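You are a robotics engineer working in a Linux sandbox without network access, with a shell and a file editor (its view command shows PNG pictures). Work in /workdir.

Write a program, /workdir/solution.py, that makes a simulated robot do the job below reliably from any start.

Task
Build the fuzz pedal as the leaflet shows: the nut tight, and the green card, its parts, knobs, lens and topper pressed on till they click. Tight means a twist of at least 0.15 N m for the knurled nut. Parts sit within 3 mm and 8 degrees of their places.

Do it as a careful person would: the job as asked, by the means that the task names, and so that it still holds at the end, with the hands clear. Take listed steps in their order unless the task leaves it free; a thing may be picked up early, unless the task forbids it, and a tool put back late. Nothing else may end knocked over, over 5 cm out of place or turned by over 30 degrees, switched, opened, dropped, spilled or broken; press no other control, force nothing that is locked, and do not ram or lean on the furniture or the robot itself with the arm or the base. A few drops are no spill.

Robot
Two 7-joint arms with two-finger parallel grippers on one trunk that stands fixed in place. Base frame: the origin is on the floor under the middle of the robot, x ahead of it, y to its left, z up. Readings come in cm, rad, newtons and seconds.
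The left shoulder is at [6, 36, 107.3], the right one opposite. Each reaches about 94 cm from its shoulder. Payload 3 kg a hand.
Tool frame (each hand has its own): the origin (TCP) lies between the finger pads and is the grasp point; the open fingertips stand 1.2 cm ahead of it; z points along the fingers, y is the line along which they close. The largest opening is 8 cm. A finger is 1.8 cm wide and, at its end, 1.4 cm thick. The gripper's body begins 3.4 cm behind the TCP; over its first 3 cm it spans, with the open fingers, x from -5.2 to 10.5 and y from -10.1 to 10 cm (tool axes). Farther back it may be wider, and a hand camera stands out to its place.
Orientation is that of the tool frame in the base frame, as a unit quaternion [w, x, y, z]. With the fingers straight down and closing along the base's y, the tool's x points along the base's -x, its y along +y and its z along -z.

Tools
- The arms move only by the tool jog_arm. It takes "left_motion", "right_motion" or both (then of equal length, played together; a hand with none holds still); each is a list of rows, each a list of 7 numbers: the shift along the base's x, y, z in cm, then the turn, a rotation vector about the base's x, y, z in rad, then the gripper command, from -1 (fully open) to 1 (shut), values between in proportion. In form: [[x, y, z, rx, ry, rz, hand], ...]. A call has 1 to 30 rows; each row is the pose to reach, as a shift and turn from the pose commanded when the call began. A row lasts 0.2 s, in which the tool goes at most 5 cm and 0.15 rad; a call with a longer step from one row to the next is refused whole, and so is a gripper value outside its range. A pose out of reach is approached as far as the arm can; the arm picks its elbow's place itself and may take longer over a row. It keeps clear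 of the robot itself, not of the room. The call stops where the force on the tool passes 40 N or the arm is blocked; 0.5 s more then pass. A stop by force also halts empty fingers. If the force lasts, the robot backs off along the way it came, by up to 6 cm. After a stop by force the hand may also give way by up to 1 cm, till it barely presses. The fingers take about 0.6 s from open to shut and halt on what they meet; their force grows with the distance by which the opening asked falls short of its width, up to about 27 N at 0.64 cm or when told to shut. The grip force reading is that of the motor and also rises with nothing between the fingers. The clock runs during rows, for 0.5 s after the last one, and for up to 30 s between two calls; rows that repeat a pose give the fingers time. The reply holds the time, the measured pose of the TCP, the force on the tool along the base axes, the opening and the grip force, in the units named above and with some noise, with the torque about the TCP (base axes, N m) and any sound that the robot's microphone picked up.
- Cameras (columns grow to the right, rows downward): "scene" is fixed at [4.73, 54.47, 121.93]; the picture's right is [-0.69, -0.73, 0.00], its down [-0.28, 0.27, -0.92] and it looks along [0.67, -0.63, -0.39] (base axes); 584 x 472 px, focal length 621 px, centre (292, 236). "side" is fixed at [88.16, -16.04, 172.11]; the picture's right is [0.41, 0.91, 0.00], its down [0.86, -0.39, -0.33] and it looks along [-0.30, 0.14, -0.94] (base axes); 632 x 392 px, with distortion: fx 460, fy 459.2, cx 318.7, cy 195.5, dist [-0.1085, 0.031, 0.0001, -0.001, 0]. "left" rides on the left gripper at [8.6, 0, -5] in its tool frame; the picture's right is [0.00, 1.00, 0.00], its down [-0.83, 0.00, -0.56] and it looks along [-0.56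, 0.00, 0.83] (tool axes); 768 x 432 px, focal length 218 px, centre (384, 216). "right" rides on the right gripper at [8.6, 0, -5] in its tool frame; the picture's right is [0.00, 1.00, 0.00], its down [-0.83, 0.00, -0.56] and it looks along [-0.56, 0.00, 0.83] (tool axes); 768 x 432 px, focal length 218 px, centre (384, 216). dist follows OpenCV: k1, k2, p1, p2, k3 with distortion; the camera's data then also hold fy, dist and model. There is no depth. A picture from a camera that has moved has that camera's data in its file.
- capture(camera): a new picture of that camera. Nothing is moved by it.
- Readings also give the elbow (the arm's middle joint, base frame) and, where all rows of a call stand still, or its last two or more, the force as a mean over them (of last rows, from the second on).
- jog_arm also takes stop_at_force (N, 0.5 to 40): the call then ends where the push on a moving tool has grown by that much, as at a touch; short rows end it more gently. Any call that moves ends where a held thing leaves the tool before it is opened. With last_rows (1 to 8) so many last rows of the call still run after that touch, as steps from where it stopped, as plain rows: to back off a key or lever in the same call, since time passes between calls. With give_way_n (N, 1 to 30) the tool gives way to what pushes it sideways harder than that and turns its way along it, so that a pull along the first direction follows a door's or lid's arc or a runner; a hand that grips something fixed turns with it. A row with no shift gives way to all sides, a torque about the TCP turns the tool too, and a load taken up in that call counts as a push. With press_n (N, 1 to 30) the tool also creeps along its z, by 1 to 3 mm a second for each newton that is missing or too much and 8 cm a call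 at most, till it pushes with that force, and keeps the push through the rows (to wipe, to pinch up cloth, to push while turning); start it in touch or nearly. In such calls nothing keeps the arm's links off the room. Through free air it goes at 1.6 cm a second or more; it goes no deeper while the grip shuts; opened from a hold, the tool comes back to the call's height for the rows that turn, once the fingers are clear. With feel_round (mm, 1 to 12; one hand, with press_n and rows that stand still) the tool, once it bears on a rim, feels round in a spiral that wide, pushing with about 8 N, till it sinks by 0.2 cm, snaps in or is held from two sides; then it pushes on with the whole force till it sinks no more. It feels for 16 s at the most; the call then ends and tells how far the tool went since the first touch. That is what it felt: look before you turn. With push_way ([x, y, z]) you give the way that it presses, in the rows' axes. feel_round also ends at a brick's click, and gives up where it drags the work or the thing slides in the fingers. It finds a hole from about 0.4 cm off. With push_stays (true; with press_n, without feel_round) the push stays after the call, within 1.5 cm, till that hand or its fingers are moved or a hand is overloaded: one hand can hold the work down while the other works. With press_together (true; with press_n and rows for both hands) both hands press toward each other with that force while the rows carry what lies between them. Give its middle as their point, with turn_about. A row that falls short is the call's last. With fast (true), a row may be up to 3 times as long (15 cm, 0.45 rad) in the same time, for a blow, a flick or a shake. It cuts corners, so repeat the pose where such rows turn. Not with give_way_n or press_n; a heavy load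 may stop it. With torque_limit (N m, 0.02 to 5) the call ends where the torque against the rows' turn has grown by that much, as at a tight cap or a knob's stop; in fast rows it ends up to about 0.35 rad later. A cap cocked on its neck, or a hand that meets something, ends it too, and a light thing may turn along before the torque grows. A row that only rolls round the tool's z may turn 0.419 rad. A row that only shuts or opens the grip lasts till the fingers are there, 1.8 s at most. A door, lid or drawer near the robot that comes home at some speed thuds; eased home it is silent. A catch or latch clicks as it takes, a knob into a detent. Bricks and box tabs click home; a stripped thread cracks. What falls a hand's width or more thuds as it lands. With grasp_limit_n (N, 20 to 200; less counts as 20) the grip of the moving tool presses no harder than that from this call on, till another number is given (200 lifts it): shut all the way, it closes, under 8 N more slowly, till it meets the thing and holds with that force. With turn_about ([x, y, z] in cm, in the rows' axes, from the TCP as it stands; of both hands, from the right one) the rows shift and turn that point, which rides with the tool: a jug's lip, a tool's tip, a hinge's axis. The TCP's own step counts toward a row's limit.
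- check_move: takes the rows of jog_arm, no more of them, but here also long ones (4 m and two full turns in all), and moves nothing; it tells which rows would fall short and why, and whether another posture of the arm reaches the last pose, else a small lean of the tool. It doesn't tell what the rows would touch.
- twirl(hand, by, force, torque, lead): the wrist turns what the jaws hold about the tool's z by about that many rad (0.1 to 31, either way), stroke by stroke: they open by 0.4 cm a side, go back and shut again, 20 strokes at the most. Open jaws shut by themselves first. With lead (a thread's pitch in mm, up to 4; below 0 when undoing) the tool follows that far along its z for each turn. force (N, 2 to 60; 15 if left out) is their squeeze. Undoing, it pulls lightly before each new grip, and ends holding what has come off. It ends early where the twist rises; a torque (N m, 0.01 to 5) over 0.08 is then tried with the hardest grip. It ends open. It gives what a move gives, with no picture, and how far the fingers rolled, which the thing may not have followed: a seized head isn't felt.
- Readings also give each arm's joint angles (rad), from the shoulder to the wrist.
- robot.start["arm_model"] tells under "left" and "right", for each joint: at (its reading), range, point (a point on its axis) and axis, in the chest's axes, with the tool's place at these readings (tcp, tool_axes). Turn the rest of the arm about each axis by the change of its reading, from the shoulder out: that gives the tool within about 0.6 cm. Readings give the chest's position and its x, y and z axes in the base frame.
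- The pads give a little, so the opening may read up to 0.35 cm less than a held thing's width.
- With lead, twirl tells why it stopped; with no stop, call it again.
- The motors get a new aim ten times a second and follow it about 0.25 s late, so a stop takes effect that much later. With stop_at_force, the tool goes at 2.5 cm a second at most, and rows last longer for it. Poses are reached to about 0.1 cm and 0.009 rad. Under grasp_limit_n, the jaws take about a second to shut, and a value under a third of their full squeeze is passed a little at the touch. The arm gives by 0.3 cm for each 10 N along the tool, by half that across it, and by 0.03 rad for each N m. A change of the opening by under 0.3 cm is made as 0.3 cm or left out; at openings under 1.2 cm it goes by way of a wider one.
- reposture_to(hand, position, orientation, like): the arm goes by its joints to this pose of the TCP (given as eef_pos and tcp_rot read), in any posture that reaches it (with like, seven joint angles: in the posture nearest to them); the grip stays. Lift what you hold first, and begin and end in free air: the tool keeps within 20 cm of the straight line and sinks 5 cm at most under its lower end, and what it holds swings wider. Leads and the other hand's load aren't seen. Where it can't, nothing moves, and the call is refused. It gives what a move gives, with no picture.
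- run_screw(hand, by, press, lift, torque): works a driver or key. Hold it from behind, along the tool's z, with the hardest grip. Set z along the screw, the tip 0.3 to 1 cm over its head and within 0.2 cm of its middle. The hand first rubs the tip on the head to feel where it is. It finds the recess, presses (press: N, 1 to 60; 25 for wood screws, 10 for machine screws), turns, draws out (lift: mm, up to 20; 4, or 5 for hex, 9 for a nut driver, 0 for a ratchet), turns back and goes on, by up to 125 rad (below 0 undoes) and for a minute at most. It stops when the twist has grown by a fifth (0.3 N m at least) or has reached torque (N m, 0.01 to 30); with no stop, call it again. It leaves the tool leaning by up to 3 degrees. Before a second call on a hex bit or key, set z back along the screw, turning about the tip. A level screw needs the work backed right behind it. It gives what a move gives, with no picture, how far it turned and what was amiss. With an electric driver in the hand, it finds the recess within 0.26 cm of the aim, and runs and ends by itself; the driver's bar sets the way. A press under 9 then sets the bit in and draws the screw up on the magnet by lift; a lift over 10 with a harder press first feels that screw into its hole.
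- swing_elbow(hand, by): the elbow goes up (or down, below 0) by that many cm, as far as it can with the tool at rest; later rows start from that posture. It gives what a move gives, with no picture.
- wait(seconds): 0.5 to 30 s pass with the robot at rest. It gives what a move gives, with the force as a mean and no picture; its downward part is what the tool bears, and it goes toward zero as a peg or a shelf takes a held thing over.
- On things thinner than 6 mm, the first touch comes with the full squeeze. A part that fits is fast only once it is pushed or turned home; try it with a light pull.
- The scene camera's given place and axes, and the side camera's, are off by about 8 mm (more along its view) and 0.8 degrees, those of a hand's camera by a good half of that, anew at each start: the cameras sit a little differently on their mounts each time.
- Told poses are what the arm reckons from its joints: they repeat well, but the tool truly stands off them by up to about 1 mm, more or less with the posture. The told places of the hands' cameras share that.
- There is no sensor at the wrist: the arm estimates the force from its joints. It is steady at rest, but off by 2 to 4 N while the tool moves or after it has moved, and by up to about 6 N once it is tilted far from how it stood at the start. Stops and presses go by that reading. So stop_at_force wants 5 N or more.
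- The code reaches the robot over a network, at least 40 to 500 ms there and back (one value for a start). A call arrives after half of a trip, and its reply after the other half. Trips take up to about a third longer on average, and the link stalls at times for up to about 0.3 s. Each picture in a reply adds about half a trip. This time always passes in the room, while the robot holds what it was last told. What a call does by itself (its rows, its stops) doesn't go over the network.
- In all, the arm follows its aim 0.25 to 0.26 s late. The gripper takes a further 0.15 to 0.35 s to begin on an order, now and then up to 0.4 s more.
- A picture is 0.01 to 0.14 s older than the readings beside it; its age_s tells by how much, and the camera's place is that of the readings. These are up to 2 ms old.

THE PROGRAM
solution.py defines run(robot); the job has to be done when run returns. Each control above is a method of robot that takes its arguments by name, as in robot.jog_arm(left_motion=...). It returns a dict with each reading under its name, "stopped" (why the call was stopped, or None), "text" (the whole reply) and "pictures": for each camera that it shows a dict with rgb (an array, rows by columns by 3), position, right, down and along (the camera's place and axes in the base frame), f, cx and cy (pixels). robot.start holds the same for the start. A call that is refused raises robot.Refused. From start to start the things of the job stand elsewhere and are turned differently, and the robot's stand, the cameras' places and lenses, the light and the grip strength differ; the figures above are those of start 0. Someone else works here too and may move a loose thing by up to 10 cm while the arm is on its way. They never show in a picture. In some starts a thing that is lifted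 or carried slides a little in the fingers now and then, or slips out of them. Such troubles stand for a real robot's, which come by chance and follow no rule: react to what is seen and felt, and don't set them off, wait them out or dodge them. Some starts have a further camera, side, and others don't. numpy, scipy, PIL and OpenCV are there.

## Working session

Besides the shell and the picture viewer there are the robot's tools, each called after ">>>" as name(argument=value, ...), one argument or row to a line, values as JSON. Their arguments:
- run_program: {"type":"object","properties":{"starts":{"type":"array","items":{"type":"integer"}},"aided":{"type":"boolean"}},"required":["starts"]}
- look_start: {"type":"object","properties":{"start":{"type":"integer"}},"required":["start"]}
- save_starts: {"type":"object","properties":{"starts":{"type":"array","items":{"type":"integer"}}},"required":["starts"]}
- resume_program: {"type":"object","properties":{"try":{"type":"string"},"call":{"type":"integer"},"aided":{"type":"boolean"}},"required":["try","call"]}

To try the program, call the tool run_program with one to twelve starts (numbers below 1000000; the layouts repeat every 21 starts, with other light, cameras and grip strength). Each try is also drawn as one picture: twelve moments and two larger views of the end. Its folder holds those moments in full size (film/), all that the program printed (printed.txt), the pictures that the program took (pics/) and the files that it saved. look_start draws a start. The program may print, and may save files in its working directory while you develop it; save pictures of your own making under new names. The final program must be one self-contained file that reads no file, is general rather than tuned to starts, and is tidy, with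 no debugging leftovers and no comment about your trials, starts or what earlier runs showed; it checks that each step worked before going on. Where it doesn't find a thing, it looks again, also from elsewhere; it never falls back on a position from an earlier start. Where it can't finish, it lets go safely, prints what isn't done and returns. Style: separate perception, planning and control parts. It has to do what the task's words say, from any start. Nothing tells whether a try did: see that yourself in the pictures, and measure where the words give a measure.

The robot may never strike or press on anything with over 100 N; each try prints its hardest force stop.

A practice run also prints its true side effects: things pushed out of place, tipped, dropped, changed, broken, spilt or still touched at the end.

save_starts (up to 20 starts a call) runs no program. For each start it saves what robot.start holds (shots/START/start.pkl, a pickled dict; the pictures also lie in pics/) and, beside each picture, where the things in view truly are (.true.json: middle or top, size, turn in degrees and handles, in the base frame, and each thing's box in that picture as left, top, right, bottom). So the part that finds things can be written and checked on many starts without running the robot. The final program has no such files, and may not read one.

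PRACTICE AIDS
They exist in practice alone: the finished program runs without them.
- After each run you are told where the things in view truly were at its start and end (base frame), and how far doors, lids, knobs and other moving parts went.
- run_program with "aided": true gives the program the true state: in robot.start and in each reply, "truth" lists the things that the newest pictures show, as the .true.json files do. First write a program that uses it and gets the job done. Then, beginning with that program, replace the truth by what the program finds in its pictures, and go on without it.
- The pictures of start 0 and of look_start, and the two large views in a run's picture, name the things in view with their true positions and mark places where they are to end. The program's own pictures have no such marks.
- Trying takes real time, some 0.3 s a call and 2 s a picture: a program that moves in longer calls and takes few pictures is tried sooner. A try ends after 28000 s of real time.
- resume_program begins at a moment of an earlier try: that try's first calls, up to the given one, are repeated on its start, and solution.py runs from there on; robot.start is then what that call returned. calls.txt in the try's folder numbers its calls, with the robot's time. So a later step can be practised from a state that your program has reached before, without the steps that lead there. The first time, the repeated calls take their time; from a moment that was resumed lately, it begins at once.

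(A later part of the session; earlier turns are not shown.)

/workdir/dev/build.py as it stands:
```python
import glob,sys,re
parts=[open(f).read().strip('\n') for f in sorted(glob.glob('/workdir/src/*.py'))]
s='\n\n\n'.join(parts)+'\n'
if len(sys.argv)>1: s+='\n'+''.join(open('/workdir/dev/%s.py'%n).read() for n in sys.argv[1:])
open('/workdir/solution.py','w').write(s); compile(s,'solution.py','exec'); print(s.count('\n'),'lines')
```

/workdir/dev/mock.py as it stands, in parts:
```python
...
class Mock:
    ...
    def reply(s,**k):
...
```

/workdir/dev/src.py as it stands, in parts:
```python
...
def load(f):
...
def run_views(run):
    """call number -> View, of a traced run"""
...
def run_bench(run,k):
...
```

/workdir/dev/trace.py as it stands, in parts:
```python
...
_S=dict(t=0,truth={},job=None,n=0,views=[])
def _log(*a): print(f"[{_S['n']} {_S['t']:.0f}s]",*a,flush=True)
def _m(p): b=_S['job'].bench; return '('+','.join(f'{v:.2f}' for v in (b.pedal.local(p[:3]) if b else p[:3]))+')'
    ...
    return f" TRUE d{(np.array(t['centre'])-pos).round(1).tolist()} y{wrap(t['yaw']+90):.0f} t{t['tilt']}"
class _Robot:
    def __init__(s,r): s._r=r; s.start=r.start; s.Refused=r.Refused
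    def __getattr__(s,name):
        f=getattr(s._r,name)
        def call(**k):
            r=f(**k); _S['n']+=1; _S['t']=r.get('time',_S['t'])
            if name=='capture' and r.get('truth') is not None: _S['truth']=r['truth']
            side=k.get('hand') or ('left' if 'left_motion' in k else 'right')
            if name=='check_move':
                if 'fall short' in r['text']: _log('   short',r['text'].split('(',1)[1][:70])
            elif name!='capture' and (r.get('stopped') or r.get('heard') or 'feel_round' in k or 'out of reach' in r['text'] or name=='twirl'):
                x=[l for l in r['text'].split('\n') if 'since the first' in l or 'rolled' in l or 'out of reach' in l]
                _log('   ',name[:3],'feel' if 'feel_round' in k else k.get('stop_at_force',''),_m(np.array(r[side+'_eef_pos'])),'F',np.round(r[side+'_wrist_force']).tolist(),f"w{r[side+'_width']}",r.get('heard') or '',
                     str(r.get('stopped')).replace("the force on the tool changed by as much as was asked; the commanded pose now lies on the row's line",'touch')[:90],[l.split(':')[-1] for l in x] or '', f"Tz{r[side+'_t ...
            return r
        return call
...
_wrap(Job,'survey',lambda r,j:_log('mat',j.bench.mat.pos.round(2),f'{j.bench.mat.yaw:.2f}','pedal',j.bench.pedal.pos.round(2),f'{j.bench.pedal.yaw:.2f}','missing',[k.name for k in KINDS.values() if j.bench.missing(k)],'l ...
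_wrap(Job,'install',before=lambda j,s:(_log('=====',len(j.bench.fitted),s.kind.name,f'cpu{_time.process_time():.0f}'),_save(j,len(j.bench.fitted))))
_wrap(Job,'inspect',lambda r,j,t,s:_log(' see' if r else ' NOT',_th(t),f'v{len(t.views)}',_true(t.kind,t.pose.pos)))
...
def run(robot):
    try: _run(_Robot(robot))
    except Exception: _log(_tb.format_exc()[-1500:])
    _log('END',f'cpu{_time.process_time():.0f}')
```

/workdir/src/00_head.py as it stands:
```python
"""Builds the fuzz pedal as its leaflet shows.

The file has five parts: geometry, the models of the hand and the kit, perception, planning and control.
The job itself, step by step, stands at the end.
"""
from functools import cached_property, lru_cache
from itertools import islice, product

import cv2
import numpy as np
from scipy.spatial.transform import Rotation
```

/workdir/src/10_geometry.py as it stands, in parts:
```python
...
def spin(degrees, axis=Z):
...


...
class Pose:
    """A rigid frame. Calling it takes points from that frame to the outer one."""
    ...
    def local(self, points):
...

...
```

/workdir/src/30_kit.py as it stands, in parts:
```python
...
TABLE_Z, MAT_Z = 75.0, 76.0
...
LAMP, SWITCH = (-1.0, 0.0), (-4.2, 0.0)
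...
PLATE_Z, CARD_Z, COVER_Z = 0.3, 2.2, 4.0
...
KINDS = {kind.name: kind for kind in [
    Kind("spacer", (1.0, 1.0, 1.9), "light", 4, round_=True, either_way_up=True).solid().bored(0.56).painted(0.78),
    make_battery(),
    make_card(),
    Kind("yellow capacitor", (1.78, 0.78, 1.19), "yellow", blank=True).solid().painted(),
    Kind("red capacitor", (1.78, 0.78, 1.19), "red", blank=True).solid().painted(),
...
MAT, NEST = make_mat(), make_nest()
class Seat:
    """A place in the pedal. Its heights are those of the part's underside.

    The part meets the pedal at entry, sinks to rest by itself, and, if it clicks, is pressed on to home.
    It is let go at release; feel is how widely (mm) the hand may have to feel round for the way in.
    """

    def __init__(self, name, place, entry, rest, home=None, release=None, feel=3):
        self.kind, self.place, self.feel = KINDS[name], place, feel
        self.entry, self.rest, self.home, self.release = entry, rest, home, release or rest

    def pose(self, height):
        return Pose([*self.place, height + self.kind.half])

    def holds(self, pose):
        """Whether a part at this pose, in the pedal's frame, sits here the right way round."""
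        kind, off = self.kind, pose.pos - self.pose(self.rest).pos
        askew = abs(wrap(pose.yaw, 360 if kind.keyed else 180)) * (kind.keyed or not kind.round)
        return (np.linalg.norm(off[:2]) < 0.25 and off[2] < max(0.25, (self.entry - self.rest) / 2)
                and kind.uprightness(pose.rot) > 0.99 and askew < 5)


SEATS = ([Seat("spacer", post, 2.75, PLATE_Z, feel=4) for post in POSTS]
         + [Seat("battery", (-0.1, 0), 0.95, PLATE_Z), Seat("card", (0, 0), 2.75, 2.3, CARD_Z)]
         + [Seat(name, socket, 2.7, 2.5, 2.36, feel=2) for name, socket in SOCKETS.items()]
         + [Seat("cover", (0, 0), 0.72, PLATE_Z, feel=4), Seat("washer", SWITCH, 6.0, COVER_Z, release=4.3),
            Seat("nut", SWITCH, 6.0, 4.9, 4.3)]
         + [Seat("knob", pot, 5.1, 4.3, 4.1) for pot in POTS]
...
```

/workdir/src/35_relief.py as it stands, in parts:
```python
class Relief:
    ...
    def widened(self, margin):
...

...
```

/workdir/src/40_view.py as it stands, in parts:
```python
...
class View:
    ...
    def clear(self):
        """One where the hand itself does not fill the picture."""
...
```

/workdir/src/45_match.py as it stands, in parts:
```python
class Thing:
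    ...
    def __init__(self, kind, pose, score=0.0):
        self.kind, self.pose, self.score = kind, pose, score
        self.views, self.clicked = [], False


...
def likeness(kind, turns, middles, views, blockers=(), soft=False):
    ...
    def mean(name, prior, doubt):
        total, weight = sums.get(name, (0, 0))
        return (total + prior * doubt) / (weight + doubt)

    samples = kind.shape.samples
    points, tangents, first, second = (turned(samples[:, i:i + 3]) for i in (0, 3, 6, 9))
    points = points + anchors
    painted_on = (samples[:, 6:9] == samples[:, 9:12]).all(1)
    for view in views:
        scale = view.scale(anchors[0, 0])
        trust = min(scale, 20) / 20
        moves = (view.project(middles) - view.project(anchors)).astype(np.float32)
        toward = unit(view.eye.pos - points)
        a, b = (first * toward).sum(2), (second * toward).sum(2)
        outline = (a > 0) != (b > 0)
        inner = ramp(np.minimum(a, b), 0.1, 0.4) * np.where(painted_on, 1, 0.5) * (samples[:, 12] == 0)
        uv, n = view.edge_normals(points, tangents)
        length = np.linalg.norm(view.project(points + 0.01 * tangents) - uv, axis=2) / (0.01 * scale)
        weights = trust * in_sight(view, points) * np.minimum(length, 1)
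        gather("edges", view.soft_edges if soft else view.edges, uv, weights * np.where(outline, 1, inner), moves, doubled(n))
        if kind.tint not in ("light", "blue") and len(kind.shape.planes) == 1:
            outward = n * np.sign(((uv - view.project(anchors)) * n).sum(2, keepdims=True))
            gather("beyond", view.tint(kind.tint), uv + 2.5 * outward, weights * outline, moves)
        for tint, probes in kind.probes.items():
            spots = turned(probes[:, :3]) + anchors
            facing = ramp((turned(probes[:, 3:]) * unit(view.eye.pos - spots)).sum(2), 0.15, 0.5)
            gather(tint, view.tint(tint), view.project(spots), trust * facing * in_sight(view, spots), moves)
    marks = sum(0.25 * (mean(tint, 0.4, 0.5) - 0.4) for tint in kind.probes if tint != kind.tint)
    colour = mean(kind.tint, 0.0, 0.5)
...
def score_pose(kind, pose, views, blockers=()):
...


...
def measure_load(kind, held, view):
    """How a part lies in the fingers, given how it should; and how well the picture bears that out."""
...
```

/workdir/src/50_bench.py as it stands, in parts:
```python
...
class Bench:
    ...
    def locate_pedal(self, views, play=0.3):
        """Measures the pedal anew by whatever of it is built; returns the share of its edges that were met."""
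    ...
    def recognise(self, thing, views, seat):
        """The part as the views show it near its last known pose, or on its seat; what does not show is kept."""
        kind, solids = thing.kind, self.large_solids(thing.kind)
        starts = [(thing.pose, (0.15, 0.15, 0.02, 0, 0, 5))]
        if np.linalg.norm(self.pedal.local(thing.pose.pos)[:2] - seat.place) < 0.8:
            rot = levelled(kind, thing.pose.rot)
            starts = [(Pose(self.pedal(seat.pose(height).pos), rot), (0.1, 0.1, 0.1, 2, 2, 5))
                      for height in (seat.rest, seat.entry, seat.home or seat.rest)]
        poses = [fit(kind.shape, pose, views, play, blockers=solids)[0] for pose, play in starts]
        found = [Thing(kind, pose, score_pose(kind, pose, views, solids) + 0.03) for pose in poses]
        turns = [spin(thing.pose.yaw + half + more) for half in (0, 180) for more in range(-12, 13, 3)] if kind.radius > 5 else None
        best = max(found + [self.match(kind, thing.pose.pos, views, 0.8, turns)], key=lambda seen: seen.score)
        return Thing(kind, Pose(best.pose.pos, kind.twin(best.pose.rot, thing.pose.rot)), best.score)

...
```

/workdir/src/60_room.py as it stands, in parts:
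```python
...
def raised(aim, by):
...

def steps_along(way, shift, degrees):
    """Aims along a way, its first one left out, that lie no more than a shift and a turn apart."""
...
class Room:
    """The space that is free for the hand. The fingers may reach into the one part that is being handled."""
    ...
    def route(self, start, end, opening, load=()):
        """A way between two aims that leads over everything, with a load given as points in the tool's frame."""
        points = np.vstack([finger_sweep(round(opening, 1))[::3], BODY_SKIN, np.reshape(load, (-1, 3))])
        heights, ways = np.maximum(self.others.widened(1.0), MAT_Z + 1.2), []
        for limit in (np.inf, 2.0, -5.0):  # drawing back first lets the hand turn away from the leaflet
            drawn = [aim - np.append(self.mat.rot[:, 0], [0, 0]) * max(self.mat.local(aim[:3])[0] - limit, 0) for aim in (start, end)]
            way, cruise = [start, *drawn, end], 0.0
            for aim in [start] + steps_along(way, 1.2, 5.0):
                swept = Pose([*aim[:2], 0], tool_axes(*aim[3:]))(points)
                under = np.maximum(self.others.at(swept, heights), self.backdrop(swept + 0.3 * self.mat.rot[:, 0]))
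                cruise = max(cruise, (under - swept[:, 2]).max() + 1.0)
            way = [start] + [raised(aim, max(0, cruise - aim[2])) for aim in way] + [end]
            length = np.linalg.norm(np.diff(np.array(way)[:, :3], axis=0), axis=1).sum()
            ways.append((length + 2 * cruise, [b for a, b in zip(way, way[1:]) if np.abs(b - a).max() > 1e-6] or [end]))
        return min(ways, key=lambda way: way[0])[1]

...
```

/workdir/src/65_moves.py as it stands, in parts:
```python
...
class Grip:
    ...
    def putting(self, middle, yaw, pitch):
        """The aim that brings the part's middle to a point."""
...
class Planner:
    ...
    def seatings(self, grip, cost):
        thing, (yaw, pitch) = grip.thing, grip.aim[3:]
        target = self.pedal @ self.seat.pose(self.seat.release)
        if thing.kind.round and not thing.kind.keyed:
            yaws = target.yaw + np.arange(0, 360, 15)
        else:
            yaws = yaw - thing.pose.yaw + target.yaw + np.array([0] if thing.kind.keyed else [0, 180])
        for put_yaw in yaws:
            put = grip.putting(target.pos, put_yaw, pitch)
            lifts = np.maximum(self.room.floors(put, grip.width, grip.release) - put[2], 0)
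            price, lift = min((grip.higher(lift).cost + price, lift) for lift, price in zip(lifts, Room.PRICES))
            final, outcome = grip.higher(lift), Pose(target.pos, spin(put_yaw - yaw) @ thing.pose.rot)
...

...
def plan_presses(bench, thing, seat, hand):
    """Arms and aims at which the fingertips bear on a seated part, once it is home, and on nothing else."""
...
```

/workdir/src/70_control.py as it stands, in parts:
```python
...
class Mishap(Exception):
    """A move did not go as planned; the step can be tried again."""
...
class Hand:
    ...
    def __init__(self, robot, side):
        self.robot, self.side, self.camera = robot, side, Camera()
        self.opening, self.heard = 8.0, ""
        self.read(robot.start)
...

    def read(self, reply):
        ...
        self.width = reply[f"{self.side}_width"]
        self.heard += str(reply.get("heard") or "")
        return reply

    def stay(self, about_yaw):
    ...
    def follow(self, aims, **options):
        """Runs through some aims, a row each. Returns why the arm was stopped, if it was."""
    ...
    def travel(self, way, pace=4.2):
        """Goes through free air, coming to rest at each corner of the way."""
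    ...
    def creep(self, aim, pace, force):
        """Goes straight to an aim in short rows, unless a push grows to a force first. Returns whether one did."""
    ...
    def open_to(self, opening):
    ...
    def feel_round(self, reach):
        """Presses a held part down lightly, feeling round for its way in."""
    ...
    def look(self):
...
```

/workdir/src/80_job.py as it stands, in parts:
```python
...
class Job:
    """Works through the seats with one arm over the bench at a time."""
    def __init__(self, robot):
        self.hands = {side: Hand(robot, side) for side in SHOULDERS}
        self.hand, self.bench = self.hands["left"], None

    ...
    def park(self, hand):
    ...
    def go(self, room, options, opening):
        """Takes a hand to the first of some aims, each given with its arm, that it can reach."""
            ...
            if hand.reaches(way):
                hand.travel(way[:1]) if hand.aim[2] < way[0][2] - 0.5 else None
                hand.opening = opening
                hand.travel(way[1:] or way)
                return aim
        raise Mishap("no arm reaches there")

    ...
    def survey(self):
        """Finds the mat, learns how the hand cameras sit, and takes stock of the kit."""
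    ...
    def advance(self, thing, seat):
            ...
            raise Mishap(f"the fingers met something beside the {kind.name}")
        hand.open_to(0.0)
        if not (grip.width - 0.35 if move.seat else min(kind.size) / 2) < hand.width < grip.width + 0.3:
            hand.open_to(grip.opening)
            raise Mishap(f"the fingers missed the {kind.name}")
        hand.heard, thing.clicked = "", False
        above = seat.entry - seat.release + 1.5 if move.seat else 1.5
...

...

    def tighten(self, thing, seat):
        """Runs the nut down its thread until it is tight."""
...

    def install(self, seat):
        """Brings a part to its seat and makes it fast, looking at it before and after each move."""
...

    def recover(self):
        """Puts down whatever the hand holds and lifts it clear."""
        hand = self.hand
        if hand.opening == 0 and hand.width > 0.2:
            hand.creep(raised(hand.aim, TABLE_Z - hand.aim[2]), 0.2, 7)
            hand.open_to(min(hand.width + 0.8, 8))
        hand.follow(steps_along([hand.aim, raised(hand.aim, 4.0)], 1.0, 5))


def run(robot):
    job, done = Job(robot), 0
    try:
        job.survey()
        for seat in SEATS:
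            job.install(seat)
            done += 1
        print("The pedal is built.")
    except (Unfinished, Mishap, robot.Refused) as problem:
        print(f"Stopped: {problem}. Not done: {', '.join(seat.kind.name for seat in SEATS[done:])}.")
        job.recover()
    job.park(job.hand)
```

```bash
cd /workdir
python3 - <<'EOF'
import re
def sub(f,a,b):
    s=open(f).read(); assert s.count(a)==1,(f,a,s.count(a)); open(f,'w').write(s.replace(a,b))
f='src/30_kit.py'
sub(f,'''    The part meets the pedal at entry, sinks to rest by itself, and, if it clicks, is pressed on to home.
    It is let go at release; feel is how widely (mm) the hand may have to feel round for the way in.
    """

    def __init__(self, name, place, entry, rest, home=None, release=None, feel=3):
        self.kind, self.place, self.feel = KINDS[name], place, feel
        self.entry, self.rest, self.home, self.release = entry, rest, home, release or rest
''','''    The part meets the pedal at entry, sinks to rest by itself, and, if it has to be made fast, goes on to home.
    Within slack above rest, it has found the way in; feel is how widely (mm) the hand may have to feel for that.
    """

    def __init__(self, name, place, entry, rest, home=None, slack=None, feel=3):
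        self.kind, self.place, self.feel = KINDS[name], place, feel
        self.entry, self.rest, self.home, self.slack = entry, rest, home, slack or (entry - rest) / 2
''')
sub(f,"off[2] < max(0.25, (self.entry - self.rest) / 2)","off[2] < max(0.25, self.slack)")
sub(f,'''Seat("cover", (0, 0), 0.72, PLATE_Z, feel=4), Seat("washer", SWITCH, 6.0, COVER_Z, release=4.3),
            Seat("nut", SWITCH, 6.0, 4.9, 4.3)]''','''Seat("cover", (0, 0), 2.7, PLATE_Z, slack=0.2), Seat("washer", SWITCH, 6.0, COVER_Z, slack=0.6),
            Seat("nut", SWITCH, 6.0, 4.9, 4.3, slack=0.15)]''')
sub('src/65_moves.py','self.seat.pose(self.seat.release)','self.seat.pose(self.seat.rest)')
f='src/45_match.py'
sub(f,"self.views, self.clicked = [], False","self.views, self.sank, self.clicked = [], False, False")
sub(f,'''        if kind.tint not in ("light", "blue") and len(kind.shape.planes) == 1:''','''        if stands_out:''')
sub(f,'''    for view in views:
        scale = view.scale(anchors[0, 0])''','''    on_base = any(shape is NEST and np.all(np.abs(pose.local(anchors[0, 0])[:2]) < [6.5, 3]) for shape, pose in blockers)
    stands_out = kind.tint not in ("light", "blue", on_base and "black") and len(kind.shape.planes) == 1
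    for view in views:
        scale = view.scale(anchors[0, 0])''')
sub('src/50_bench.py',"score_pose(kind, pose, views, solids) + 0.03) for pose in poses]","score_pose(kind, pose, views, solids) + 0.03 + 0.15 * thing.sank) for pose in poses]")
sub('src/60_room.py',"np.maximum(self.others.widened(1.0), MAT_Z + 1.2), []","np.maximum(self.others.widened(1.0), MAT_Z + (1.2 if len(load) else 3.8)), []")
f='src/80_job.py'
sub(f,'''                hand.travel(way[:1]) if hand.aim[2] < way[0][2] - 0.5 else None
                hand.opening = opening
                hand.travel(way[1:] or way)
''','''                if opening != hand.opening and hand.aim[2] < way[0][2] - 0.5:
                    hand.travel(way[:1])
                hand.opening = opening
                hand.travel(way)
''')
sub(f,"self.hand, self.bench = self.hands[\"left\"], None","self.hand, self.bench, self.under_way = self.hands[\"left\"], None, None")
s=open(f).read()
a=s.index("        hand.heard, thing.clicked = \"\", False"); b=s.index("    def tighten(")
s=s[:a]+'''        hand.heard, thing.sank, thing.clicked, self.under_way = "", False, False, move
        self.carry(grip, planner.room, raised(move.put, 1.5 + (seat.entry - seat.rest if move.seat else 0)))
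        if move.seat:
            self.insert(move, planner)
        else:
            self.set_down(grip, move.put)
            thing.pose = move.outcome

    def carry(self, grip, room, aim):
        hand, thing = self.hand, grip.thing
        try:
            hand.travel(room.route(hand.aim, aim, grip.width, grip.held(thing.kind.skin)), 3.0)
            if not hand.loaded:
                raise Mishap(f"the {thing.kind.name} slipped out")
        finally:
            thing.pose = hand.measured @ grip.held

    def set_down(self, grip, aim):
        self.hand.creep(aim, 0.15, 9)
        self.let_go(grip, grip.release + 0.4)

    def let_go(self, grip, opening):
        hand = self.hand
        grip.thing.pose = hand.measured @ grip.held
        hand.open_to(min(max(opening, hand.width + 0.5), 8))
        hand.travel([raised(hand.aim, 1.0 + 2 * grip.thing.kind.half)], 1.0)

    def insert(self, move, planner):
        """Lowers the held part on to its seat, feeling for the way in where it does not sink at once."""
        hand, grip, seat, thing = self.hand, move.grip, move.seat, move.grip.thing
        view = hand.look()
        held, score = measure_load(thing.kind, grip.held, view)
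        thing.pose = view.hand @ held
        self.bench.locate_pedal([view], 0.1)
        target = self.bench.pedal @ seat.pose(seat.rest)
        put = grip.putting(target.pos, move.put[3] + target.yaw - planner.pedal.yaw, move.put[4])
        hand.travel([raised(put, seat.entry - seat.rest + 0.4)], 0.6)
        hand.creep(raised(put, -0.5), 0.12, 7)
        before, slack = np.inf, seat.slack
        while hand.loaded and slack < (proud := hand.measured.pos[2] - put[2]) < before - 0.1:
            hand.feel_round(seat.feel)
            before, slack = proud, max(slack, 0.25)
        if not hand.loaded or hand.measured.pos[2] - put[2] > slack:
            raise Mishap(f"the {thing.kind.name} did not sink on to its seat")
        self.let_go(grip, grip.release)
        thing.sank, thing.clicked = True, "snap" in hand.heard

    def press(self, thing, seat):
        """Pushes a seated part home with the fingertips. Returns whether it clicked."""
        options = [(side, raised(aim, 0.7)) for side, aim in plan_presses(self.bench, thing, seat, self.hand)]
        over = self.go(Room(self.bench), options, thing.kind.press[1])
        hand = self.hand
        hand.heard = ""
        for force in (19, 27):
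            hand.creep(raised(over, -2.0), 0.07, force)
            if "snap" in hand.heard:
                break
        proud = hand.measured.pos[2] - (over[2] - 0.7)
        hand.travel([raised(over, 2.5)], 1.0)
        if "snap" not in hand.heard and thing.kind.blank and proud < 0.17:  # it went down without a catch: its top is below
            thing.pose = Pose(thing.pose.pos, thing.pose.rot @ spin(180, X))
        return "snap" in hand.heard

'''+s[b:]
a=s.index("    def recover(")
s=s[:a]+'''    def recover(self):
        """Puts whatever the hand holds back where it was taken, and lifts the hand clear."""
        hand, move = self.hand, self.under_way
        if hand.loaded:
            try:
                self.carry(move.grip, Room(self.bench, move.grip.thing), raised(move.pick, 1.5))
                self.set_down(move.grip, move.pick)
            except Mishap:
                if hand.loaded:
                    self.set_down(move.grip, raised(hand.aim, TABLE_Z - hand.aim[2]))
        hand.follow(steps_along([hand.aim, raised(hand.aim, 4.0)], 1.0, 5))


def run(robot):
    job, done = Job(robot), 0
    try:
        job.survey()
        for seat in SEATS:
            job.install(seat)
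            done += 1
        print("The pedal is built.")
    except (Unfinished, Mishap, robot.Refused) as problem:
        print(f"Stopped: {problem}. Not done: {', '.join(seat.kind.name for seat in SEATS[done:])}.")
        job.recover()
    with suppress(Mishap):
        job.park(job.hand)
'''
s=s.replace('''        hand.open_to(0.0)
        if not (grip.width''','''        hand.open_to(0.0)
        hand.loaded = True
        if not (grip.width''')
open(f,'w').write(s)
sub('src/00_head.py',"from functools","from contextlib import suppress\nfrom functools")
f='src/70_control.py'
sub(f,'''self.opening, self.heard = 8.0, ""''','''self.opening, self.heard, self.loaded = 8.0, "", False''')
sub(f,'''        self.heard += str(reply.get("heard") or "")
''','''        self.heard += str(reply.get("heard") or "")
        self.loaded &= self.opening == 0 and self.width > 0.2 and "left the tool" not in str(reply.get("stopped"))
''')
f='dev/trace.py'
sub(f,'''f"Tz{r[side+'_torque'][2]}" if name=='twirl' else '')''','''f"Tz{r[side+'_torque'][2]}" if name=='twirl' else '', np.round(r[side+'_joint angles'],1).tolist() if 'blocked' in str(r.get('stopped')) or '40 N' in str(r.get('stopped')) else '')''')
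sub(f,'''str(r.get('stopped')).replace("the force on the tool changed by as much as was asked; the commanded pose now lies on the row's line",'touch')[:90]''','''_short(str(r.get('stopped')))''')
sub(f,"class _Robot:",'''import re as _re
def _short(s):
    s=_re.sub(r'stopped in row \\d+ \\(\\w+ hand\\): ','',s).split('; the commanded')[0]
    return {'the force on the tool changed by as much as was asked':'touch','it sank and bears again, or is held from two sides':'sank/held'}.get(s,s[:90])
class _Robot:''')
sub(f,'''            if name=='check_move':''','''            if name=='jog_arm': _S['q']=r[side+'_joint angles']
            if name=='check_move':''')
sub(f,'''f'cpu{_time.process_time():.0f}'),_save''','''f'cpu{_time.process_time():.0f}',j.hand.side[0],np.round(_S['q'],1).tolist()),_save''')
EOF
python3 dev/build.py trace && timeout 550 python3 dev/mock.py 42 | tail -5 | cut -c1-200
```

```text
1894 lines
  File "solution.py", line 1459, in follow
  File "solution.py", line 1850, in call
KeyError: 'left_joint angles'

[1 2s] END cpu1
```

```bash
cd /workdir && sed -i "s/_S\['q'\]=r\[side+'_joint angles'\]/_S['q']=r.get(side+'_joint angles',r.get(side+'_joint_angles',[0]))/; s/np.round(r\[side+'_joint angles'\],1).tolist() if/np.round(_S['q'],1).tolist() if/" dev/trace.py && python3 - <<'EOF'
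import pickle
d=pickle.load(open('/workdir/shots/3/start.pkl','rb')); print([k for k in d])
s=open('/workdir/dev/trace.py').read()
a="            if name=='jog_arm': _S['q']"
print(s.index(a)<s.index("if name=='check_move'"))
EOF
python3 dev/build.py trace && timeout 550 python3 dev/mock.py 42 | tail -4 | cut -c1-200
```

```text
['stopped', 'text', 'time', 'left_eef_pos', 'left_tcp_rot', 'left_wrist_force', 'left_torque', 'left_width', 'left_gripper_force', 'left_joint angles', 'left_elbow', 'right_eef_pos', 'right_tcp_rot', 'right_wrist_force', 'right_torque', 'right_width', 'right_gripper_force', 'right_joint angles', 'right_elbow', 'chest position', 'chest axes', 'pictures', 'arm_model']
True
1894 lines
[653 934s]  see lens (-1.04,0.00,4.61) yaw-1 t0 s0.93 v2 
[656 941s]     jog 19 (-1.00,0.00,5.44) F [0, 0, 0] w0.0 snap None   
The pedal is built.
[659 948s] END cpu88
```

```bash
cd /workdir && python3 - <<'EOF'
f='dev/trace.py'; s=open(f).read()
s=s.replace('''def _log(*a): print(f"[{_S['n']} {_S['t']:.0f}s]",*a,flush=True)''','''_print=print
def _log(*a):
    with open('trace.txt','a') as f: _print(f"[{_S['n']}]",*a,file=f)
def print(*a):
    _log(*[_short(str(x)) for x in a])
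    if not str(a[0]).startswith('Trying'): _print(*a,flush=True)''')
s=s.replace("""_log('END',f'cpu{_time.process_time():.0f}')""","""_log('END',f'cpu{_time.process_time():.0f} t{_S["t"]:.0f}')""")
open(f,'w').write(s)
EOF
python3 dev/build.py trace
```

```text
1899 lines
```

>>> run_program(
  starts=[3,1,4],
  aided=true,
)

```text
start 3: the program ran to its end; ended at 1524 s after 728 calls; force stops 0; side effects: none; picture: runs/022_start3/film.png
truly, at the start (base frame, cm): pedal battery middle [72.5, 18.0, 75.9], turned -12.0 degrees; board spacer middle [56.4, 28.2, 75.9], turned -35.0 degrees; board spacer middle [65.5, 27.9, 75.9], turned -61.0 degrees; board spacer middle [50.4, 25.0, 76.9], turned -99.0 degrees; board spacer middle [52.6, 31.6, 75.9], turned -110.0 degrees; pedal cover middle [59.2, 3.8, 77.8], turned -90.0 degrees; switch washer middle [65.0, -28.5, 77.0], turned -90.0 degrees; pedal circuit card middle [59.2, 12.2, 78.8], turned -90.0 degrees; chip middle [65.4, -15.5, 77.0], turned -90.0 degrees; film capacitor middle [50.1, -36.7, 76.4], turned -128.0 degrees; film capacitor middle [56.7, -38.9, 76.4], turned 38.0 degrees; knurled nut middle [59.2, -28.5, 76.4], turned -90.0 degrees; pedal knob middle [64.1, -34.7, 76.7], turned -142.0 degrees; pedal knob middle [58.4, -34.7, 76.7], turned 85.0 degrees; pedal knob middle [51.4, -31.1, 76.7], turned 24.0 degrees; lamp lens middle [68.0, -36.8, 76.5], turned -167.0 degrees
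truly, at the end (base frame, cm): pedal battery middle [59.3, -7.0, 77.2], turned -90.0 degrees; board spacer middle [64.9, -4.9, 77.2], turned -6.0 degrees; board spacer middle [53.7, -5.0, 77.2], turned -108.0 degrees; pedal cover middle [59.2, -6.9, 78.2], turned -90.0 degrees; switch washer middle [55.1, -7.0, 80.1], turned -82.0 degrees; pedal circuit card middle [59.3, -6.9, 80.1], turned -90.0 degrees; chip middle [58.3, -5.4, 78.8], turned -90.0 degrees; film capacitor middle [59.6, -8.6, 79.0], turned -90.0 degrees; film capacitor middle [57.2, -8.6, 79.0], turned -90.0 degrees; knurled nut middle [55.1, -6.9, 80.7], turned -106.0 degrees; pedal knob middle [61.3, -6.9, 80.9], turned -90.0 degrees; pedal knob middle [63.9, -5.5, 80.9], turned -89.0 degrees; pedal knob middle [63.9, -8.3, 80.9], turned -87.0 degrees; lamp lens middle [58.3, -6.9, 80.6], turned -168.0 degrees; switch topper middle [55.1, -6.9, 82.0], turned 102.0 degrees
The pedal is built.

start 1: the program ran to its end; ended at 1361 s after 673 calls; force stops 0; side effects: none; picture: runs/022_start1/film.png
truly, at the start (base frame, cm): pedal battery middle [71.1, 18.6, 76.9], turned -95.0 degrees; board spacer middle [53.1, 9.2, 75.9], turned -169.0 degrees; board spacer middle [54.9, 18.6, 76.9], turned 160.0 degrees; board spacer middle [73.1, 11.2, 76.9], turned -137.0 degrees; board spacer middle [57.1, 27.0, 75.9], turned 142.0 degrees; pedal cover middle [62.2, -4.3, 77.8], turned -90.0 degrees; switch washer middle [70.0, -33.5, 77.0], turned -90.0 degrees; pedal circuit card middle [64.2, 7.2, 78.8], turned -90.0 degrees; chip middle [53.8, -30.0, 76.4], turned -46.0 degrees; film capacitor middle [64.4, -20.5, 76.6], turned -90.0 degrees; film capacitor middle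 [76.0, -25.9, 75.6], turned 7.0 degrees; knurled nut middle [58.3, -44.2, 76.4], turned 13.0 degrees; pedal knob middle [57.3, -36.0, 76.7], turned 53.0 degrees; pedal knob middle [52.3, -39.3, 75.7], turned 28.0 degrees; pedal knob middle [52.3, -19.9, 75.7], turned -121.0 degrees; lamp lens middle [64.7, -43.5, 76.5], turned 122.0 degrees
truly, at the end (base frame, cm): pedal battery middle [64.3, -12.0, 77.2], turned -90.0 degrees; board spacer middle [58.7, -14.0, 77.2], turned 158.0 degrees; board spacer middle [69.9, -10.0, 77.2], turned -134.0 degrees; board spacer middle [58.7, -10.0, 77.2], turned 143.0 degrees; pedal cover middle [64.3, -12.0, 78.2], turned -90.0 degrees; switch washer middle [60.1, -12.0, 80.1], turned -91.0 degrees; pedal circuit card middle [64.3, -12.0, 80.1], turned -90.0 degrees; chip middle [63.3, -10.5, 78.8], turned -90.0 degrees; film capacitor middle [64.6, -13.7, 79.0], turned -90.0 degrees; film capacitor middle [62.2, -13.7, 79.0], turned -91.0 degrees; knurled nut middle [60.1, -12.0, 80.7], turned -2.0 degrees; pedal knob middle [68.9, -10.6, 80.9], turned -86.0 degrees; pedal knob middle [66.3, -12.0, 80.9], turned -91.0 degrees; pedal knob middle [68.9, -13.4, 80.9], turned -90.0 degrees; lamp lens middle [63.3, -12.0, 80.6], turned 123.0 degrees; switch topper middle [60.1, -12.0, 82.0], turned -136.0 degrees
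The pedal is built.

start 4: the program ran to its end; ended at 937 s after 611 calls; force stops 0; side effects: none; picture: runs/022_start4/film.png
truly, at the start (base frame, cm): pedal battery middle [67.4, 17.2, 75.9], turned -103.0 degrees; board spacer middle [44.1, 13.2, 76.9], turned 135.0 degrees; board spacer middle [45.4, 25.5, 75.9], turned -29.0 degrees; board spacer middle [45.5, 4.1, 76.9], turned 65.0 degrees; board spacer middle [58.4, 11.9, 76.9], turned -145.0 degrees; pedal cover middle [54.2, -1.2, 77.8], turned -90.0 degrees; switch washer middle [60.0, -33.5, 77.0], turned -90.0 degrees; pedal circuit card middle [54.2, 7.2, 78.8], turned -90.0 degrees; chip middle [64.5, -11.9, 76.4], turned 42.0 degrees; film capacitor middle [44.8, -12.0, 76.4], turned 105.0 degrees; film capacitor middle [42.7, -31.5, 75.4], turned 19.0 degrees; knurled nut middle [44.1, -42.8, 76.4], turned 0.0 degrees; pedal knob middle [60.1, -39.4, 76.7], turned 173.0 degrees; pedal knob middle [41.7, -21.6, 75.9], turned 99.0 degrees; pedal knob middle [53.7, -39.0, 76.7], turned -159.0 degrees; lamp lens middle [50.0, -42.8, 76.5], turned -170.0 degrees
truly, at the end (base frame, cm): pedal battery middle [54.2, -12.0, 77.2], turned -90.0 degrees; board spacer middle [48.6, -14.0, 77.2], turned 105.0 degrees; board spacer middle [48.6, -10.0, 77.2], turned -29.0 degrees; board spacer middle [59.9, -14.0, 77.2], turned 35.0 degrees; board spacer middle [59.8, -9.9, 77.2], turned 126.0 degrees; pedal cover middle [54.2, -1.2, 77.8], turned -90.0 degrees; switch washer middle [60.0, -33.5, 77.0], turned -90.0 degrees; pedal circuit card middle [54.2, -12.0, 80.1], turned -90.0 degrees; chip middle [64.5, -11.9, 76.4], turned 42.0 degrees; film capacitor middle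 [54.6, -13.7, 79.0], turned 90.0 degrees; film capacitor middle [49.9, -23.9, 76.6], turned -89.0 degrees; knurled nut middle [44.1, -42.8, 76.4], turned 0.0 degrees; pedal knob middle [60.1, -39.4, 76.7], turned 173.0 degrees; pedal knob middle [41.7, -21.6, 75.9], turned 99.0 degrees; pedal knob middle [53.7, -39.0, 76.7], turned -159.0 degrees; lamp lens middle [50.0, -42.8, 76.5], turned -170.0 degrees
Stopped: the yellow capacitor would not go on. Not done: yellow capacitor, chip, cover, washer, nut, knob, knob, knob, topper, lens.
```

```bash
cd /workdir; sed -n '/===== 9/,$p' runs/022_start1/trace.txt | grep -v " see " | cut -c1-150 | sed 's/TRUE/T/'; echo; sed -n '/===== 7/,$p' runs/022_start4/trace.txt | cut -c1-130 | head -24
```

```text
[421] ===== 9 cover cpu68 r [0.4, 0.6, -0.0, 1.9, 0.0, 0.7, -1.2]
[430]  FIT r c0.2 d0.61 p0.0 w5.80 (-1.97,7.71,2.63)y-0p0 > (0.00,0.00,2.95)y-0p0  T d[-0.0, 0.1, -0.0] y0 t0
[436]   load d[-0.02, -0.0, -0.02] r[0.3, -0.0, 0.2] s0.65 w5.77  T d[0.0, 0.1, -0.0] y0 t0
[439]     jog 7 (0.04,0.06,2.97) F [-1.0, -0.0, 1.0] w5.77  touch   
[439]   let go (0.04,0.06,0.32)
[447] ===== 10 washer cpu70 r [0.1, 0.6, 0.3, 1.9, 0.2, 0.8, -1.9]
[454]  FIT r c2.8 d0.12 p0.4 w2.42 (5.79,-21.48,2.25)y30p0 > (-4.20,0.00,5.32)y30p0  T d[-0.0, 0.1, -0.1] y0 t0
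[459]   load d[-0.01, -0.01, -0.03] r[-0.5, -0.9, 0.0] s0.66 w2.29  T d[-0.0, 0.0, 0.0] y-1 t3
[462]     jog 7 (-4.11,0.04,5.36) F [-0.0, 0.0, 0.0] w2.29  touch   
[462]   let go (-4.11,0.04,4.04)
[471] ===== 11 nut cpu72 r [0.1, 0.4, 0.3, 2.0, 0.2, 0.7, -1.9]
[479]  FIT r c0.3 d0.60 p0.0 w2.58 (-5.82,-32.22,1.32)y30p0 > (-4.20,-0.00,6.23)y30p0  T d[-0.0, 0.1, 0.0] y103 t0
[484]   load d[-0.05, 0.0, -0.06] r[0.1, -1.5, 0.0] s0.85 w2.44  T d[0.0, 0.0, 0.1] y103 t0
[486]     jog 7 (-4.18,0.04,6.16) F [-1.0, 1.0, 2.0] w2.44  touch   
[486]   let go (-4.18,0.04,4.83)
[498]     twi  (-4.23,-0.03,5.97) F [1.0, 1.0, -2.0] w3.92  None [' 6.283'] Tz0.01 
[503]     twi  (-4.21,-0.03,5.92) F [1.0, 0.0, -1.0] w3.92  None [' 6.283'] Tz0.1 
[508]     twi  (-4.18,-0.01,5.88) F [1.0, 1.0, -0.0] w3.92  None [' 6.283'] Tz0.03 
[513]     twi  (-4.17,-0.02,6.06) F [-0.0, -1.0, 0.0] w3.89  None [' 6.283'] Tz0.1 
[518]     twi  (-4.20,-0.01,5.91) F [-1.0, 1.0, 0.0] w3.89  None [' 6.283'] Tz0.03 
[523]     twi  (-4.22,-0.01,5.90) F [0.0, 1.0, -1.0] w3.89  None [' 6.283'] Tz-0.07 
[528]     twi  (-4.17,0.01,6.05) F [-1.0, 1.0, -0.0] w3.92  the twist at the wrist rose to the torque asked for [' 0.384'] Tz0.01 
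[529] ===== 12 knob cpu73 r [0.5, 0.5, -0.1, 2.1, 0.1, 0.6, 0.2]
[537]  FIT r c0.5 d0.78 p0.0 w1.84 (-11.91,-7.89,0.32)y1p0 > (4.60,-1.40,5.63)y30p0  T d[-0.0, 0.0, -0.0] y-31 t0
[542]   load d[-0.06, 0.0, 0.03] r[0.1, -2.4, -1.4] s0.57 w1.81  T d[-0.0, 0.0, -0.0] y-2 t0
[544]     jog 7 (4.69,-1.32,5.80) F [1.0, 2.0, 2.0] w1.78  touch   
[544]   let go (4.69,-1.32,4.47)
[555]     jog 19 (4.70,-1.40,7.04) F [-1.0, -0.0, 2.0] w0.0  touch   
[556]     jog 27 (4.70,-1.39,6.89) F [-10.0, -4.0, 26.0] w0.0 snap None   
[558] ===== 13 knob cpu76 r [0.2, 0.6, 0.2, 1.7, -0.2, 0.8, -1.1]
[566]  FIT r c1.1 d0.75 p0.0 w1.86 (-7.06,-24.24,1.32)y50p0 > (4.60,1.70,5.62)y-90p0  T d[-0.0, 0.1, -0.0] y143 t0
[572]   load d[0.01, 0.0, -0.08] r[0.0, 3.8, 0.5] s0.92 w1.81  T d[0.0, 0.1, 0.1] y4 t0
[574]     jog 7 (4.65,1.71,5.56) F [-0.0, 0.0, 3.0] w1.81  touch   
[574]   let go (4.66,1.41,4.24)
[587]     jog 19 (4.67,1.46,6.93) F [0.0, 1.0, 0.0] w0.0 snap touch   
[588] ===== 14 knob cpu79 r [0.2, 0.7, 0.3, 1.7, -0.2, 0.8, -1.1]
[596]  FIT r c2.3 d0.30 p0.0 w1.84 (-11.96,-27.27,1.32)y103p0 > (2.00,0.00,6.62)y-15p0  T d[0.0, 0.0, -0.0] y118 t0
[601]   load d[-0.06, -0.01, 0.0] r[0.0, -1.6, 0.2] s0.36 w1.74  T d[0.1, 0.1, 0.1] y0 t0
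[603]     jog 7 (2.10,0.04,6.59) F [2.0, 2.0, 0.0] w1.74  touch   
[603]   let go (2.10,0.04,4.27)
[615]     jog 19 (2.10,0.04,7.03) F [-0.0, 2.0, 3.0] w0.0  touch   
[616]     jog 27 (2.11,0.03,6.91) F [-1.0, 0.0, 4.0] w0.0 snap touch   
[617] ===== 15 topper cpu81 r [0.1, 0.6, 0.3, 1.8, -0.3, 0.8, -1.0]
[625]  FIT r c0.2 d0.81 p0.0 w2.20 (6.83,-28.98,1.32)y29p0 > (-4.20,0.00,6.79)y30p0 
[630]   load d[-0.07, 0.0, -0.05] r[-0.1, -1.8, -0.0] s0.60 w2.07 
[632]     jog 7 (-4.15,0.08,6.85) F [1.0, 1.0, 1.0] w2.07  touch   
[632]   let go (-4.16,0.08,5.56)
[643]     jog 19 (-4.14,0.04,7.89) F [0.0, 0.0, 4.0] w0.0  touch   
[644]     jog 27 (-4.19,0.04,7.78) F [1.0, 1.0, 2.0] w0.0 snap touch   
[645] ===== 16 lens cpu83 r [0.1, 0.4, 0.3, 2.1, -0.2, 0.7, -1.0]
[653]  FIT r c0.2 d0.83 p0.0 w1.29 (0.53,-31.50,1.32)y29p0 > (-1.00,0.00,5.42)y30p0  T d[0.1, 0.0, -0.0] y-147 t0
[658]   load d[0.06, -0.0, -0.0] r[-0.0, -3.2, -0.0] s0.23 w1.18  T d[0.0, 0.1, -0.0] y-147 t0
[660]     jog 7 (-0.90,0.08,5.53) F [-0.0, 0.0, 1.0] w1.18  touch   
[660]   let go (-0.91,0.09,4.21)
[671]     jog 19 (-0.87,0.09,6.37) F [-0.0, 1.0, 2.0] w0.0 snap touch   
[672] The pedal is built.
[673] END cpu85 t1361

[257] ===== 7 yellow capacitor cpu50 r [0.9, 0.4, -0.4, 2.3, 0.3, 0.5, -0.3]
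[260]  see yellow capacitor (-11.65,-19.50,-0.60) yaw109 t90 s0.76 v1  TRUE d[0.0, 0.0, 0.0] y109 t90
[265]  MAT r c1.9 d0.60 p1.4 w2.07 (-11.65,-19.50,0.32)y-0p0 > (-6.06,-14.95,1.33)y30p0  TRUE d[0.0, 0.0, -0.0] y109 t90
[270]   let go (-6.06,-15.01,-0.15)
[276]  see yellow capacitor (-6.06,-14.97,0.39) yaw139 t90 s0.93 v1  TRUE d[-0.1, -0.0, 0.0] y139 t90
[281]  MAT r c1.9 d0.43 p0.0 w1.78 (-5.50,-14.33,1.55)y49p51 > (-6.72,-9.74,1.63)y49p-32  TRUE d[-0.1, -0.0, 0.0] y139 t90
[286]   let go (-6.02,-8.99,0.06)
[292]  see yellow capacitor (-6.12,-9.05,0.60) yaw139 t0 s0.97 v1  TRUE d[0.0, 0.0, 0.0] y-41 t180
[297]  FIT r c1.7 d0.77 p0.0 w0.78 (-6.27,-8.92,1.55)y-41p0 > (-2.29,-1.73,4.05)y0p0  TRUE d[0.0, 0.1, -0.0] y-41 t180
[302]   load d[-0.07, -0.0, -0.01] r[0.0, 1.0, -0.0] s0.32 w0.72  TRUE d[-0.0, 0.0, -0.0] y1 t179
[304]     jog 7 (-2.18,-1.69,3.93) F [1.0, 0.0, -0.0] w0.72  touch   
[304]   let go (-1.98,-1.68,2.38)
[313]  see yellow capacitor (-2.06,-1.70,3.04) yaw-179 t1 s0.99 v2  TRUE d[-0.0, 0.0, -0.0] y0 t180
[316]     jog 19 (-2.19,-1.72,4.85) F [0.0, -0.0, 0.0] w0.0  touch   
[317]     jog 27 (-2.21,-1.72,4.84) F [-1.0, 0.0, 1.0] w0.0  touch   
[324]  see yellow capacitor (-2.06,-1.71,3.21) yaw-180 t179 s0.93 v2  TRUE d[-0.0, -0.0, -0.2] y0 t180
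[336]  MAT r c1.7 d0.77 p1.2 w0.78 (-2.14,-1.73,4.06)y0p0 > (-4.52,-11.98,1.47)y1p0  TRUE d[0.1, -0.0, -0.1] y0 t180
[341]   let go (-4.51,-12.01,0.24)
[347]  see yellow capacitor (-4.42,-12.00,0.60) yaw-179 t180 s0.89 v1  TRUE d[0.0, 0.1, 0.0] y1 t180
[352]  MAT r c1.2 d0.69 p0.0 w0.78 (-4.97,-12.01,1.60)y1p-32 > (-4.04,-9.78,1.62)y-59p51  TRUE d[0.0, 0.1, -0.0] y1 t180
[354]     jog 8 (-4.83,-11.97,4.31) F [-0.0, -0.0, 0.0] w1.85  None [' joint 6 at its end (1 is at the shoulder); short by 0.4 cm 
[356] Trying again: the fingers missed the yellow capacitor.
[361]  see yellow capacitor (-4.43,-11.99,0.63) yaw-179 t180 s0.83 v1  TRUE d[0.0, 0.1, -0.0] y1 t180
[366]  MAT r c1.1 d0.71 p0.0 w0.78 (-4.97,-11.99,1.60)y1p-32 > (-4.09,-14.20,1.62)y61p51  TRUE d[0.0, 0.0, -0.0] y1 t180
```

```bash
cd /workdir && sed -n '/^\[366/,$p' runs/022_start4/trace.txt | grep -v " see " | cut -c1-170 | head -9; echo; grep -h "load\|Trying\|NOT\|sweep\|feel\|short" runs/022_start3/trace.txt | cut -c1-130 | sed 's/TRUE/T/'; python3 - <<'EOF'
import pickle
d=pickle.load(open('/workdir/shots/3/start.pkl','rb'))['arm_model']['right']
for j in d['joints'] if 'joints' in d else d: print(j)
print({k:v for k,v in d.items() if k!='joints'})
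EOF
```

```text
[366]  MAT r c1.1 d0.71 p0.0 w0.78 (-4.97,-11.99,1.60)y1p-32 > (-4.09,-14.20,1.62)y61p51  TRUE d[0.0, 0.0, -0.0] y1 t180
[368]     jog 8 (-4.91,-11.93,4.04) F [-0.0, -0.0, 0.0] w1.83  None [' joint 6 at its end (1 is at the shoulder); short by 0.3 cm and 0.0 rad)']  
[370] Trying again: the fingers missed the yellow capacitor.
[380]  MAT r c1.1 d0.71 p0.0 w0.78 (-4.95,-12.00,1.60)y1p-32 > (-4.10,-14.20,1.62)y61p51  TRUE d[0.0, 0.1, -0.0] y1 t180
[382]     jog 8 (-4.82,-11.99,3.92) F [0.0, 0.0, -0.0] w1.86  None [' joint 6 at its end (1 is at the shoulder); short by 0.4 cm and 0.0 rad)']  
[384] Trying again: the fingers missed the yellow capacitor.
[394]  MAT r c1.1 d0.71 p0.0 w0.78 (-4.95,-11.98,1.60)y1p-32 > (-4.10,-14.20,1.62)y61p51  TRUE d[0.0, 0.0, -0.0] y1 t180
[396]     jog 8 (-4.87,-11.96,3.67) F [-0.0, -1.0, 1.0] w1.87  None [' joint 6 at its end (1 is at the shoulder); short by 0.3 cm and 0.0 rad)']  
[398] Trying again: the fingers missed the yellow capacitor.

[5]  sweep left
[23]  sweep right
[55]   load d[0.04, -0.01, -0.07] r[-0.1, -0.9, -0.0] s0.38 w0.92  T d[-0.0, 0.1, 0.0] y-13 t0
[81]   load d[0.01, 0.01, -0.03] r[0.1, -1.7, 0.0] s0.23 w0.94  T d[-0.0, 0.0, -0.0] y84 t0
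[106]   load d[-0.01, 0.01, -0.02] r[-0.0, -0.2, 0.0] s0.14 w0.9  T d[-0.0, 0.0, -0.1] y29 t0
[131]   load d[0.01, 0.0, -0.07] r[0.0, -1.4, 0.0] s0.47 w0.94  T d[-0.1, -0.1, 0.0] y-19 t0
[176]   load d[-0.04, -0.01, -0.12] r[0.1, 3.3, 0.2] s0.53 w4.79  T d[0.0, -0.0, -0.0] y0 t0
[199]   load d[0.02, 0.01, -0.01] r[-0.1, -0.1, -0.1] s0.28 w4.96  T d[0.0, -0.0, 1.7] y0 t0
[244]   load d[-0.04, 0.0, -0.07] r[0.1, -5.0, -0.1] s0.56 w1.72  T d[-0.1, 0.1, 0.1] y0 t0
[304]   load d[-0.05, 0.0, -0.1] r[0.0, 2.3, -0.0] s0.13 w0.73  T d[-0.0, 0.0, 0.2] y0 t180
[384]   load d[-0.03, -0.0, -0.03] r[-0.0, 1.9, 0.0] s0.08 w0.73  T d[-0.1, 0.0, 0.1] y0 t0
[431]   load d[0.04, -0.01, 0.04] r[0.0, -1.4, -1.0] s-0.54 w1.91  T d[-0.1, 0.0, 0.2] y0 t3
[461]   load d[0.03, -0.0, -0.01] r[-0.2, 0.2, -0.1] s0.67 w5.8  T d[-0.1, -0.0, -0.0] y0 t0
[483] Trying again: the fingers missed the washer.
[496]   load d[0.0, -0.01, 0.02] r[-0.5, 8.2, 0.0] s0.50 w2.29  T d[-0.0, 0.0, -0.0] y10 t10
[521]   load d[-0.0, -0.0, -0.01] r[0.1, -1.8, -0.0] s0.68 w2.52  T d[-0.0, 0.0, 0.0] y0 t0
[580]   load d[-0.07, -0.0, -0.05] r[-0.1, 4.1, 1.2] s0.32 w1.85  T d[-0.0, 0.0, 0.1] y3 t0
[611]   load d[-0.06, 0.0, 0.06] r[0.0, -2.2, 1.0] s0.07 w1.85  T d[-0.0, 0.1, 0.1] y0 t0
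[639]   load d[-0.02, 0.01, 0.0] r[0.1, -2.2, -1.0] s0.27 w1.81  T d[-0.0, 0.0, 0.1] y0 t0
[683]   load d[-0.08, 0.01, -0.03] r[0.1, -2.2, -0.0] s0.48 w2.12 
[712]   load d[-0.08, -0.0, -0.15] r[-0.1, -2.3, -0.0] s-0.04 w1.22  T d[-0.0, 0.1, 0.2] y-78 t1
at
range
point
axis
slides
tcp
tool_axes
{'at': [-0.03299, -0.3379, -0.00332, 2.37365, -0.00122, 1.10497, -0.0356], 'range': [[-2.86234, 2.86234], [-1.72788, 1.72788], [-2.86234, 2.86234], [0.10472, 3.03687], [-2.86234, 2.86234], [-0.57596, 3.12414], [-3.64774, 2.07694]], 'point': [[6.0, -36.0, 0.0], [6.0, -36.0, 0.0], [-4.47, -35.65, 29.81], [3.31, -35.94, 32.55], [41.31, -37.3, 22.7], [41.31, -37.3, 22.7], [50.11, -37.61, 12.01]], 'axis': [[0.0, 0.0, 1.0], [0.0329, 0.9995, 0.0], [-0.3313, 0.0109, 0.9435], [0.0361, 0.9993, 0.0011], [0.8932, -0.0318, -0.4485], [0.0356, 0.9994, 0.0], [0.0007, 0.0, -1.0]], 'slides': [False, False, False, False, False, False, False], 'tcp': [50.12, -37.62, 2.01], 'tool_axes': [[-1.0, -0.0001, -0.0007], [-0.0001, 1.0, 0.0], [0.0007, 0.0, -1.0]]}
```

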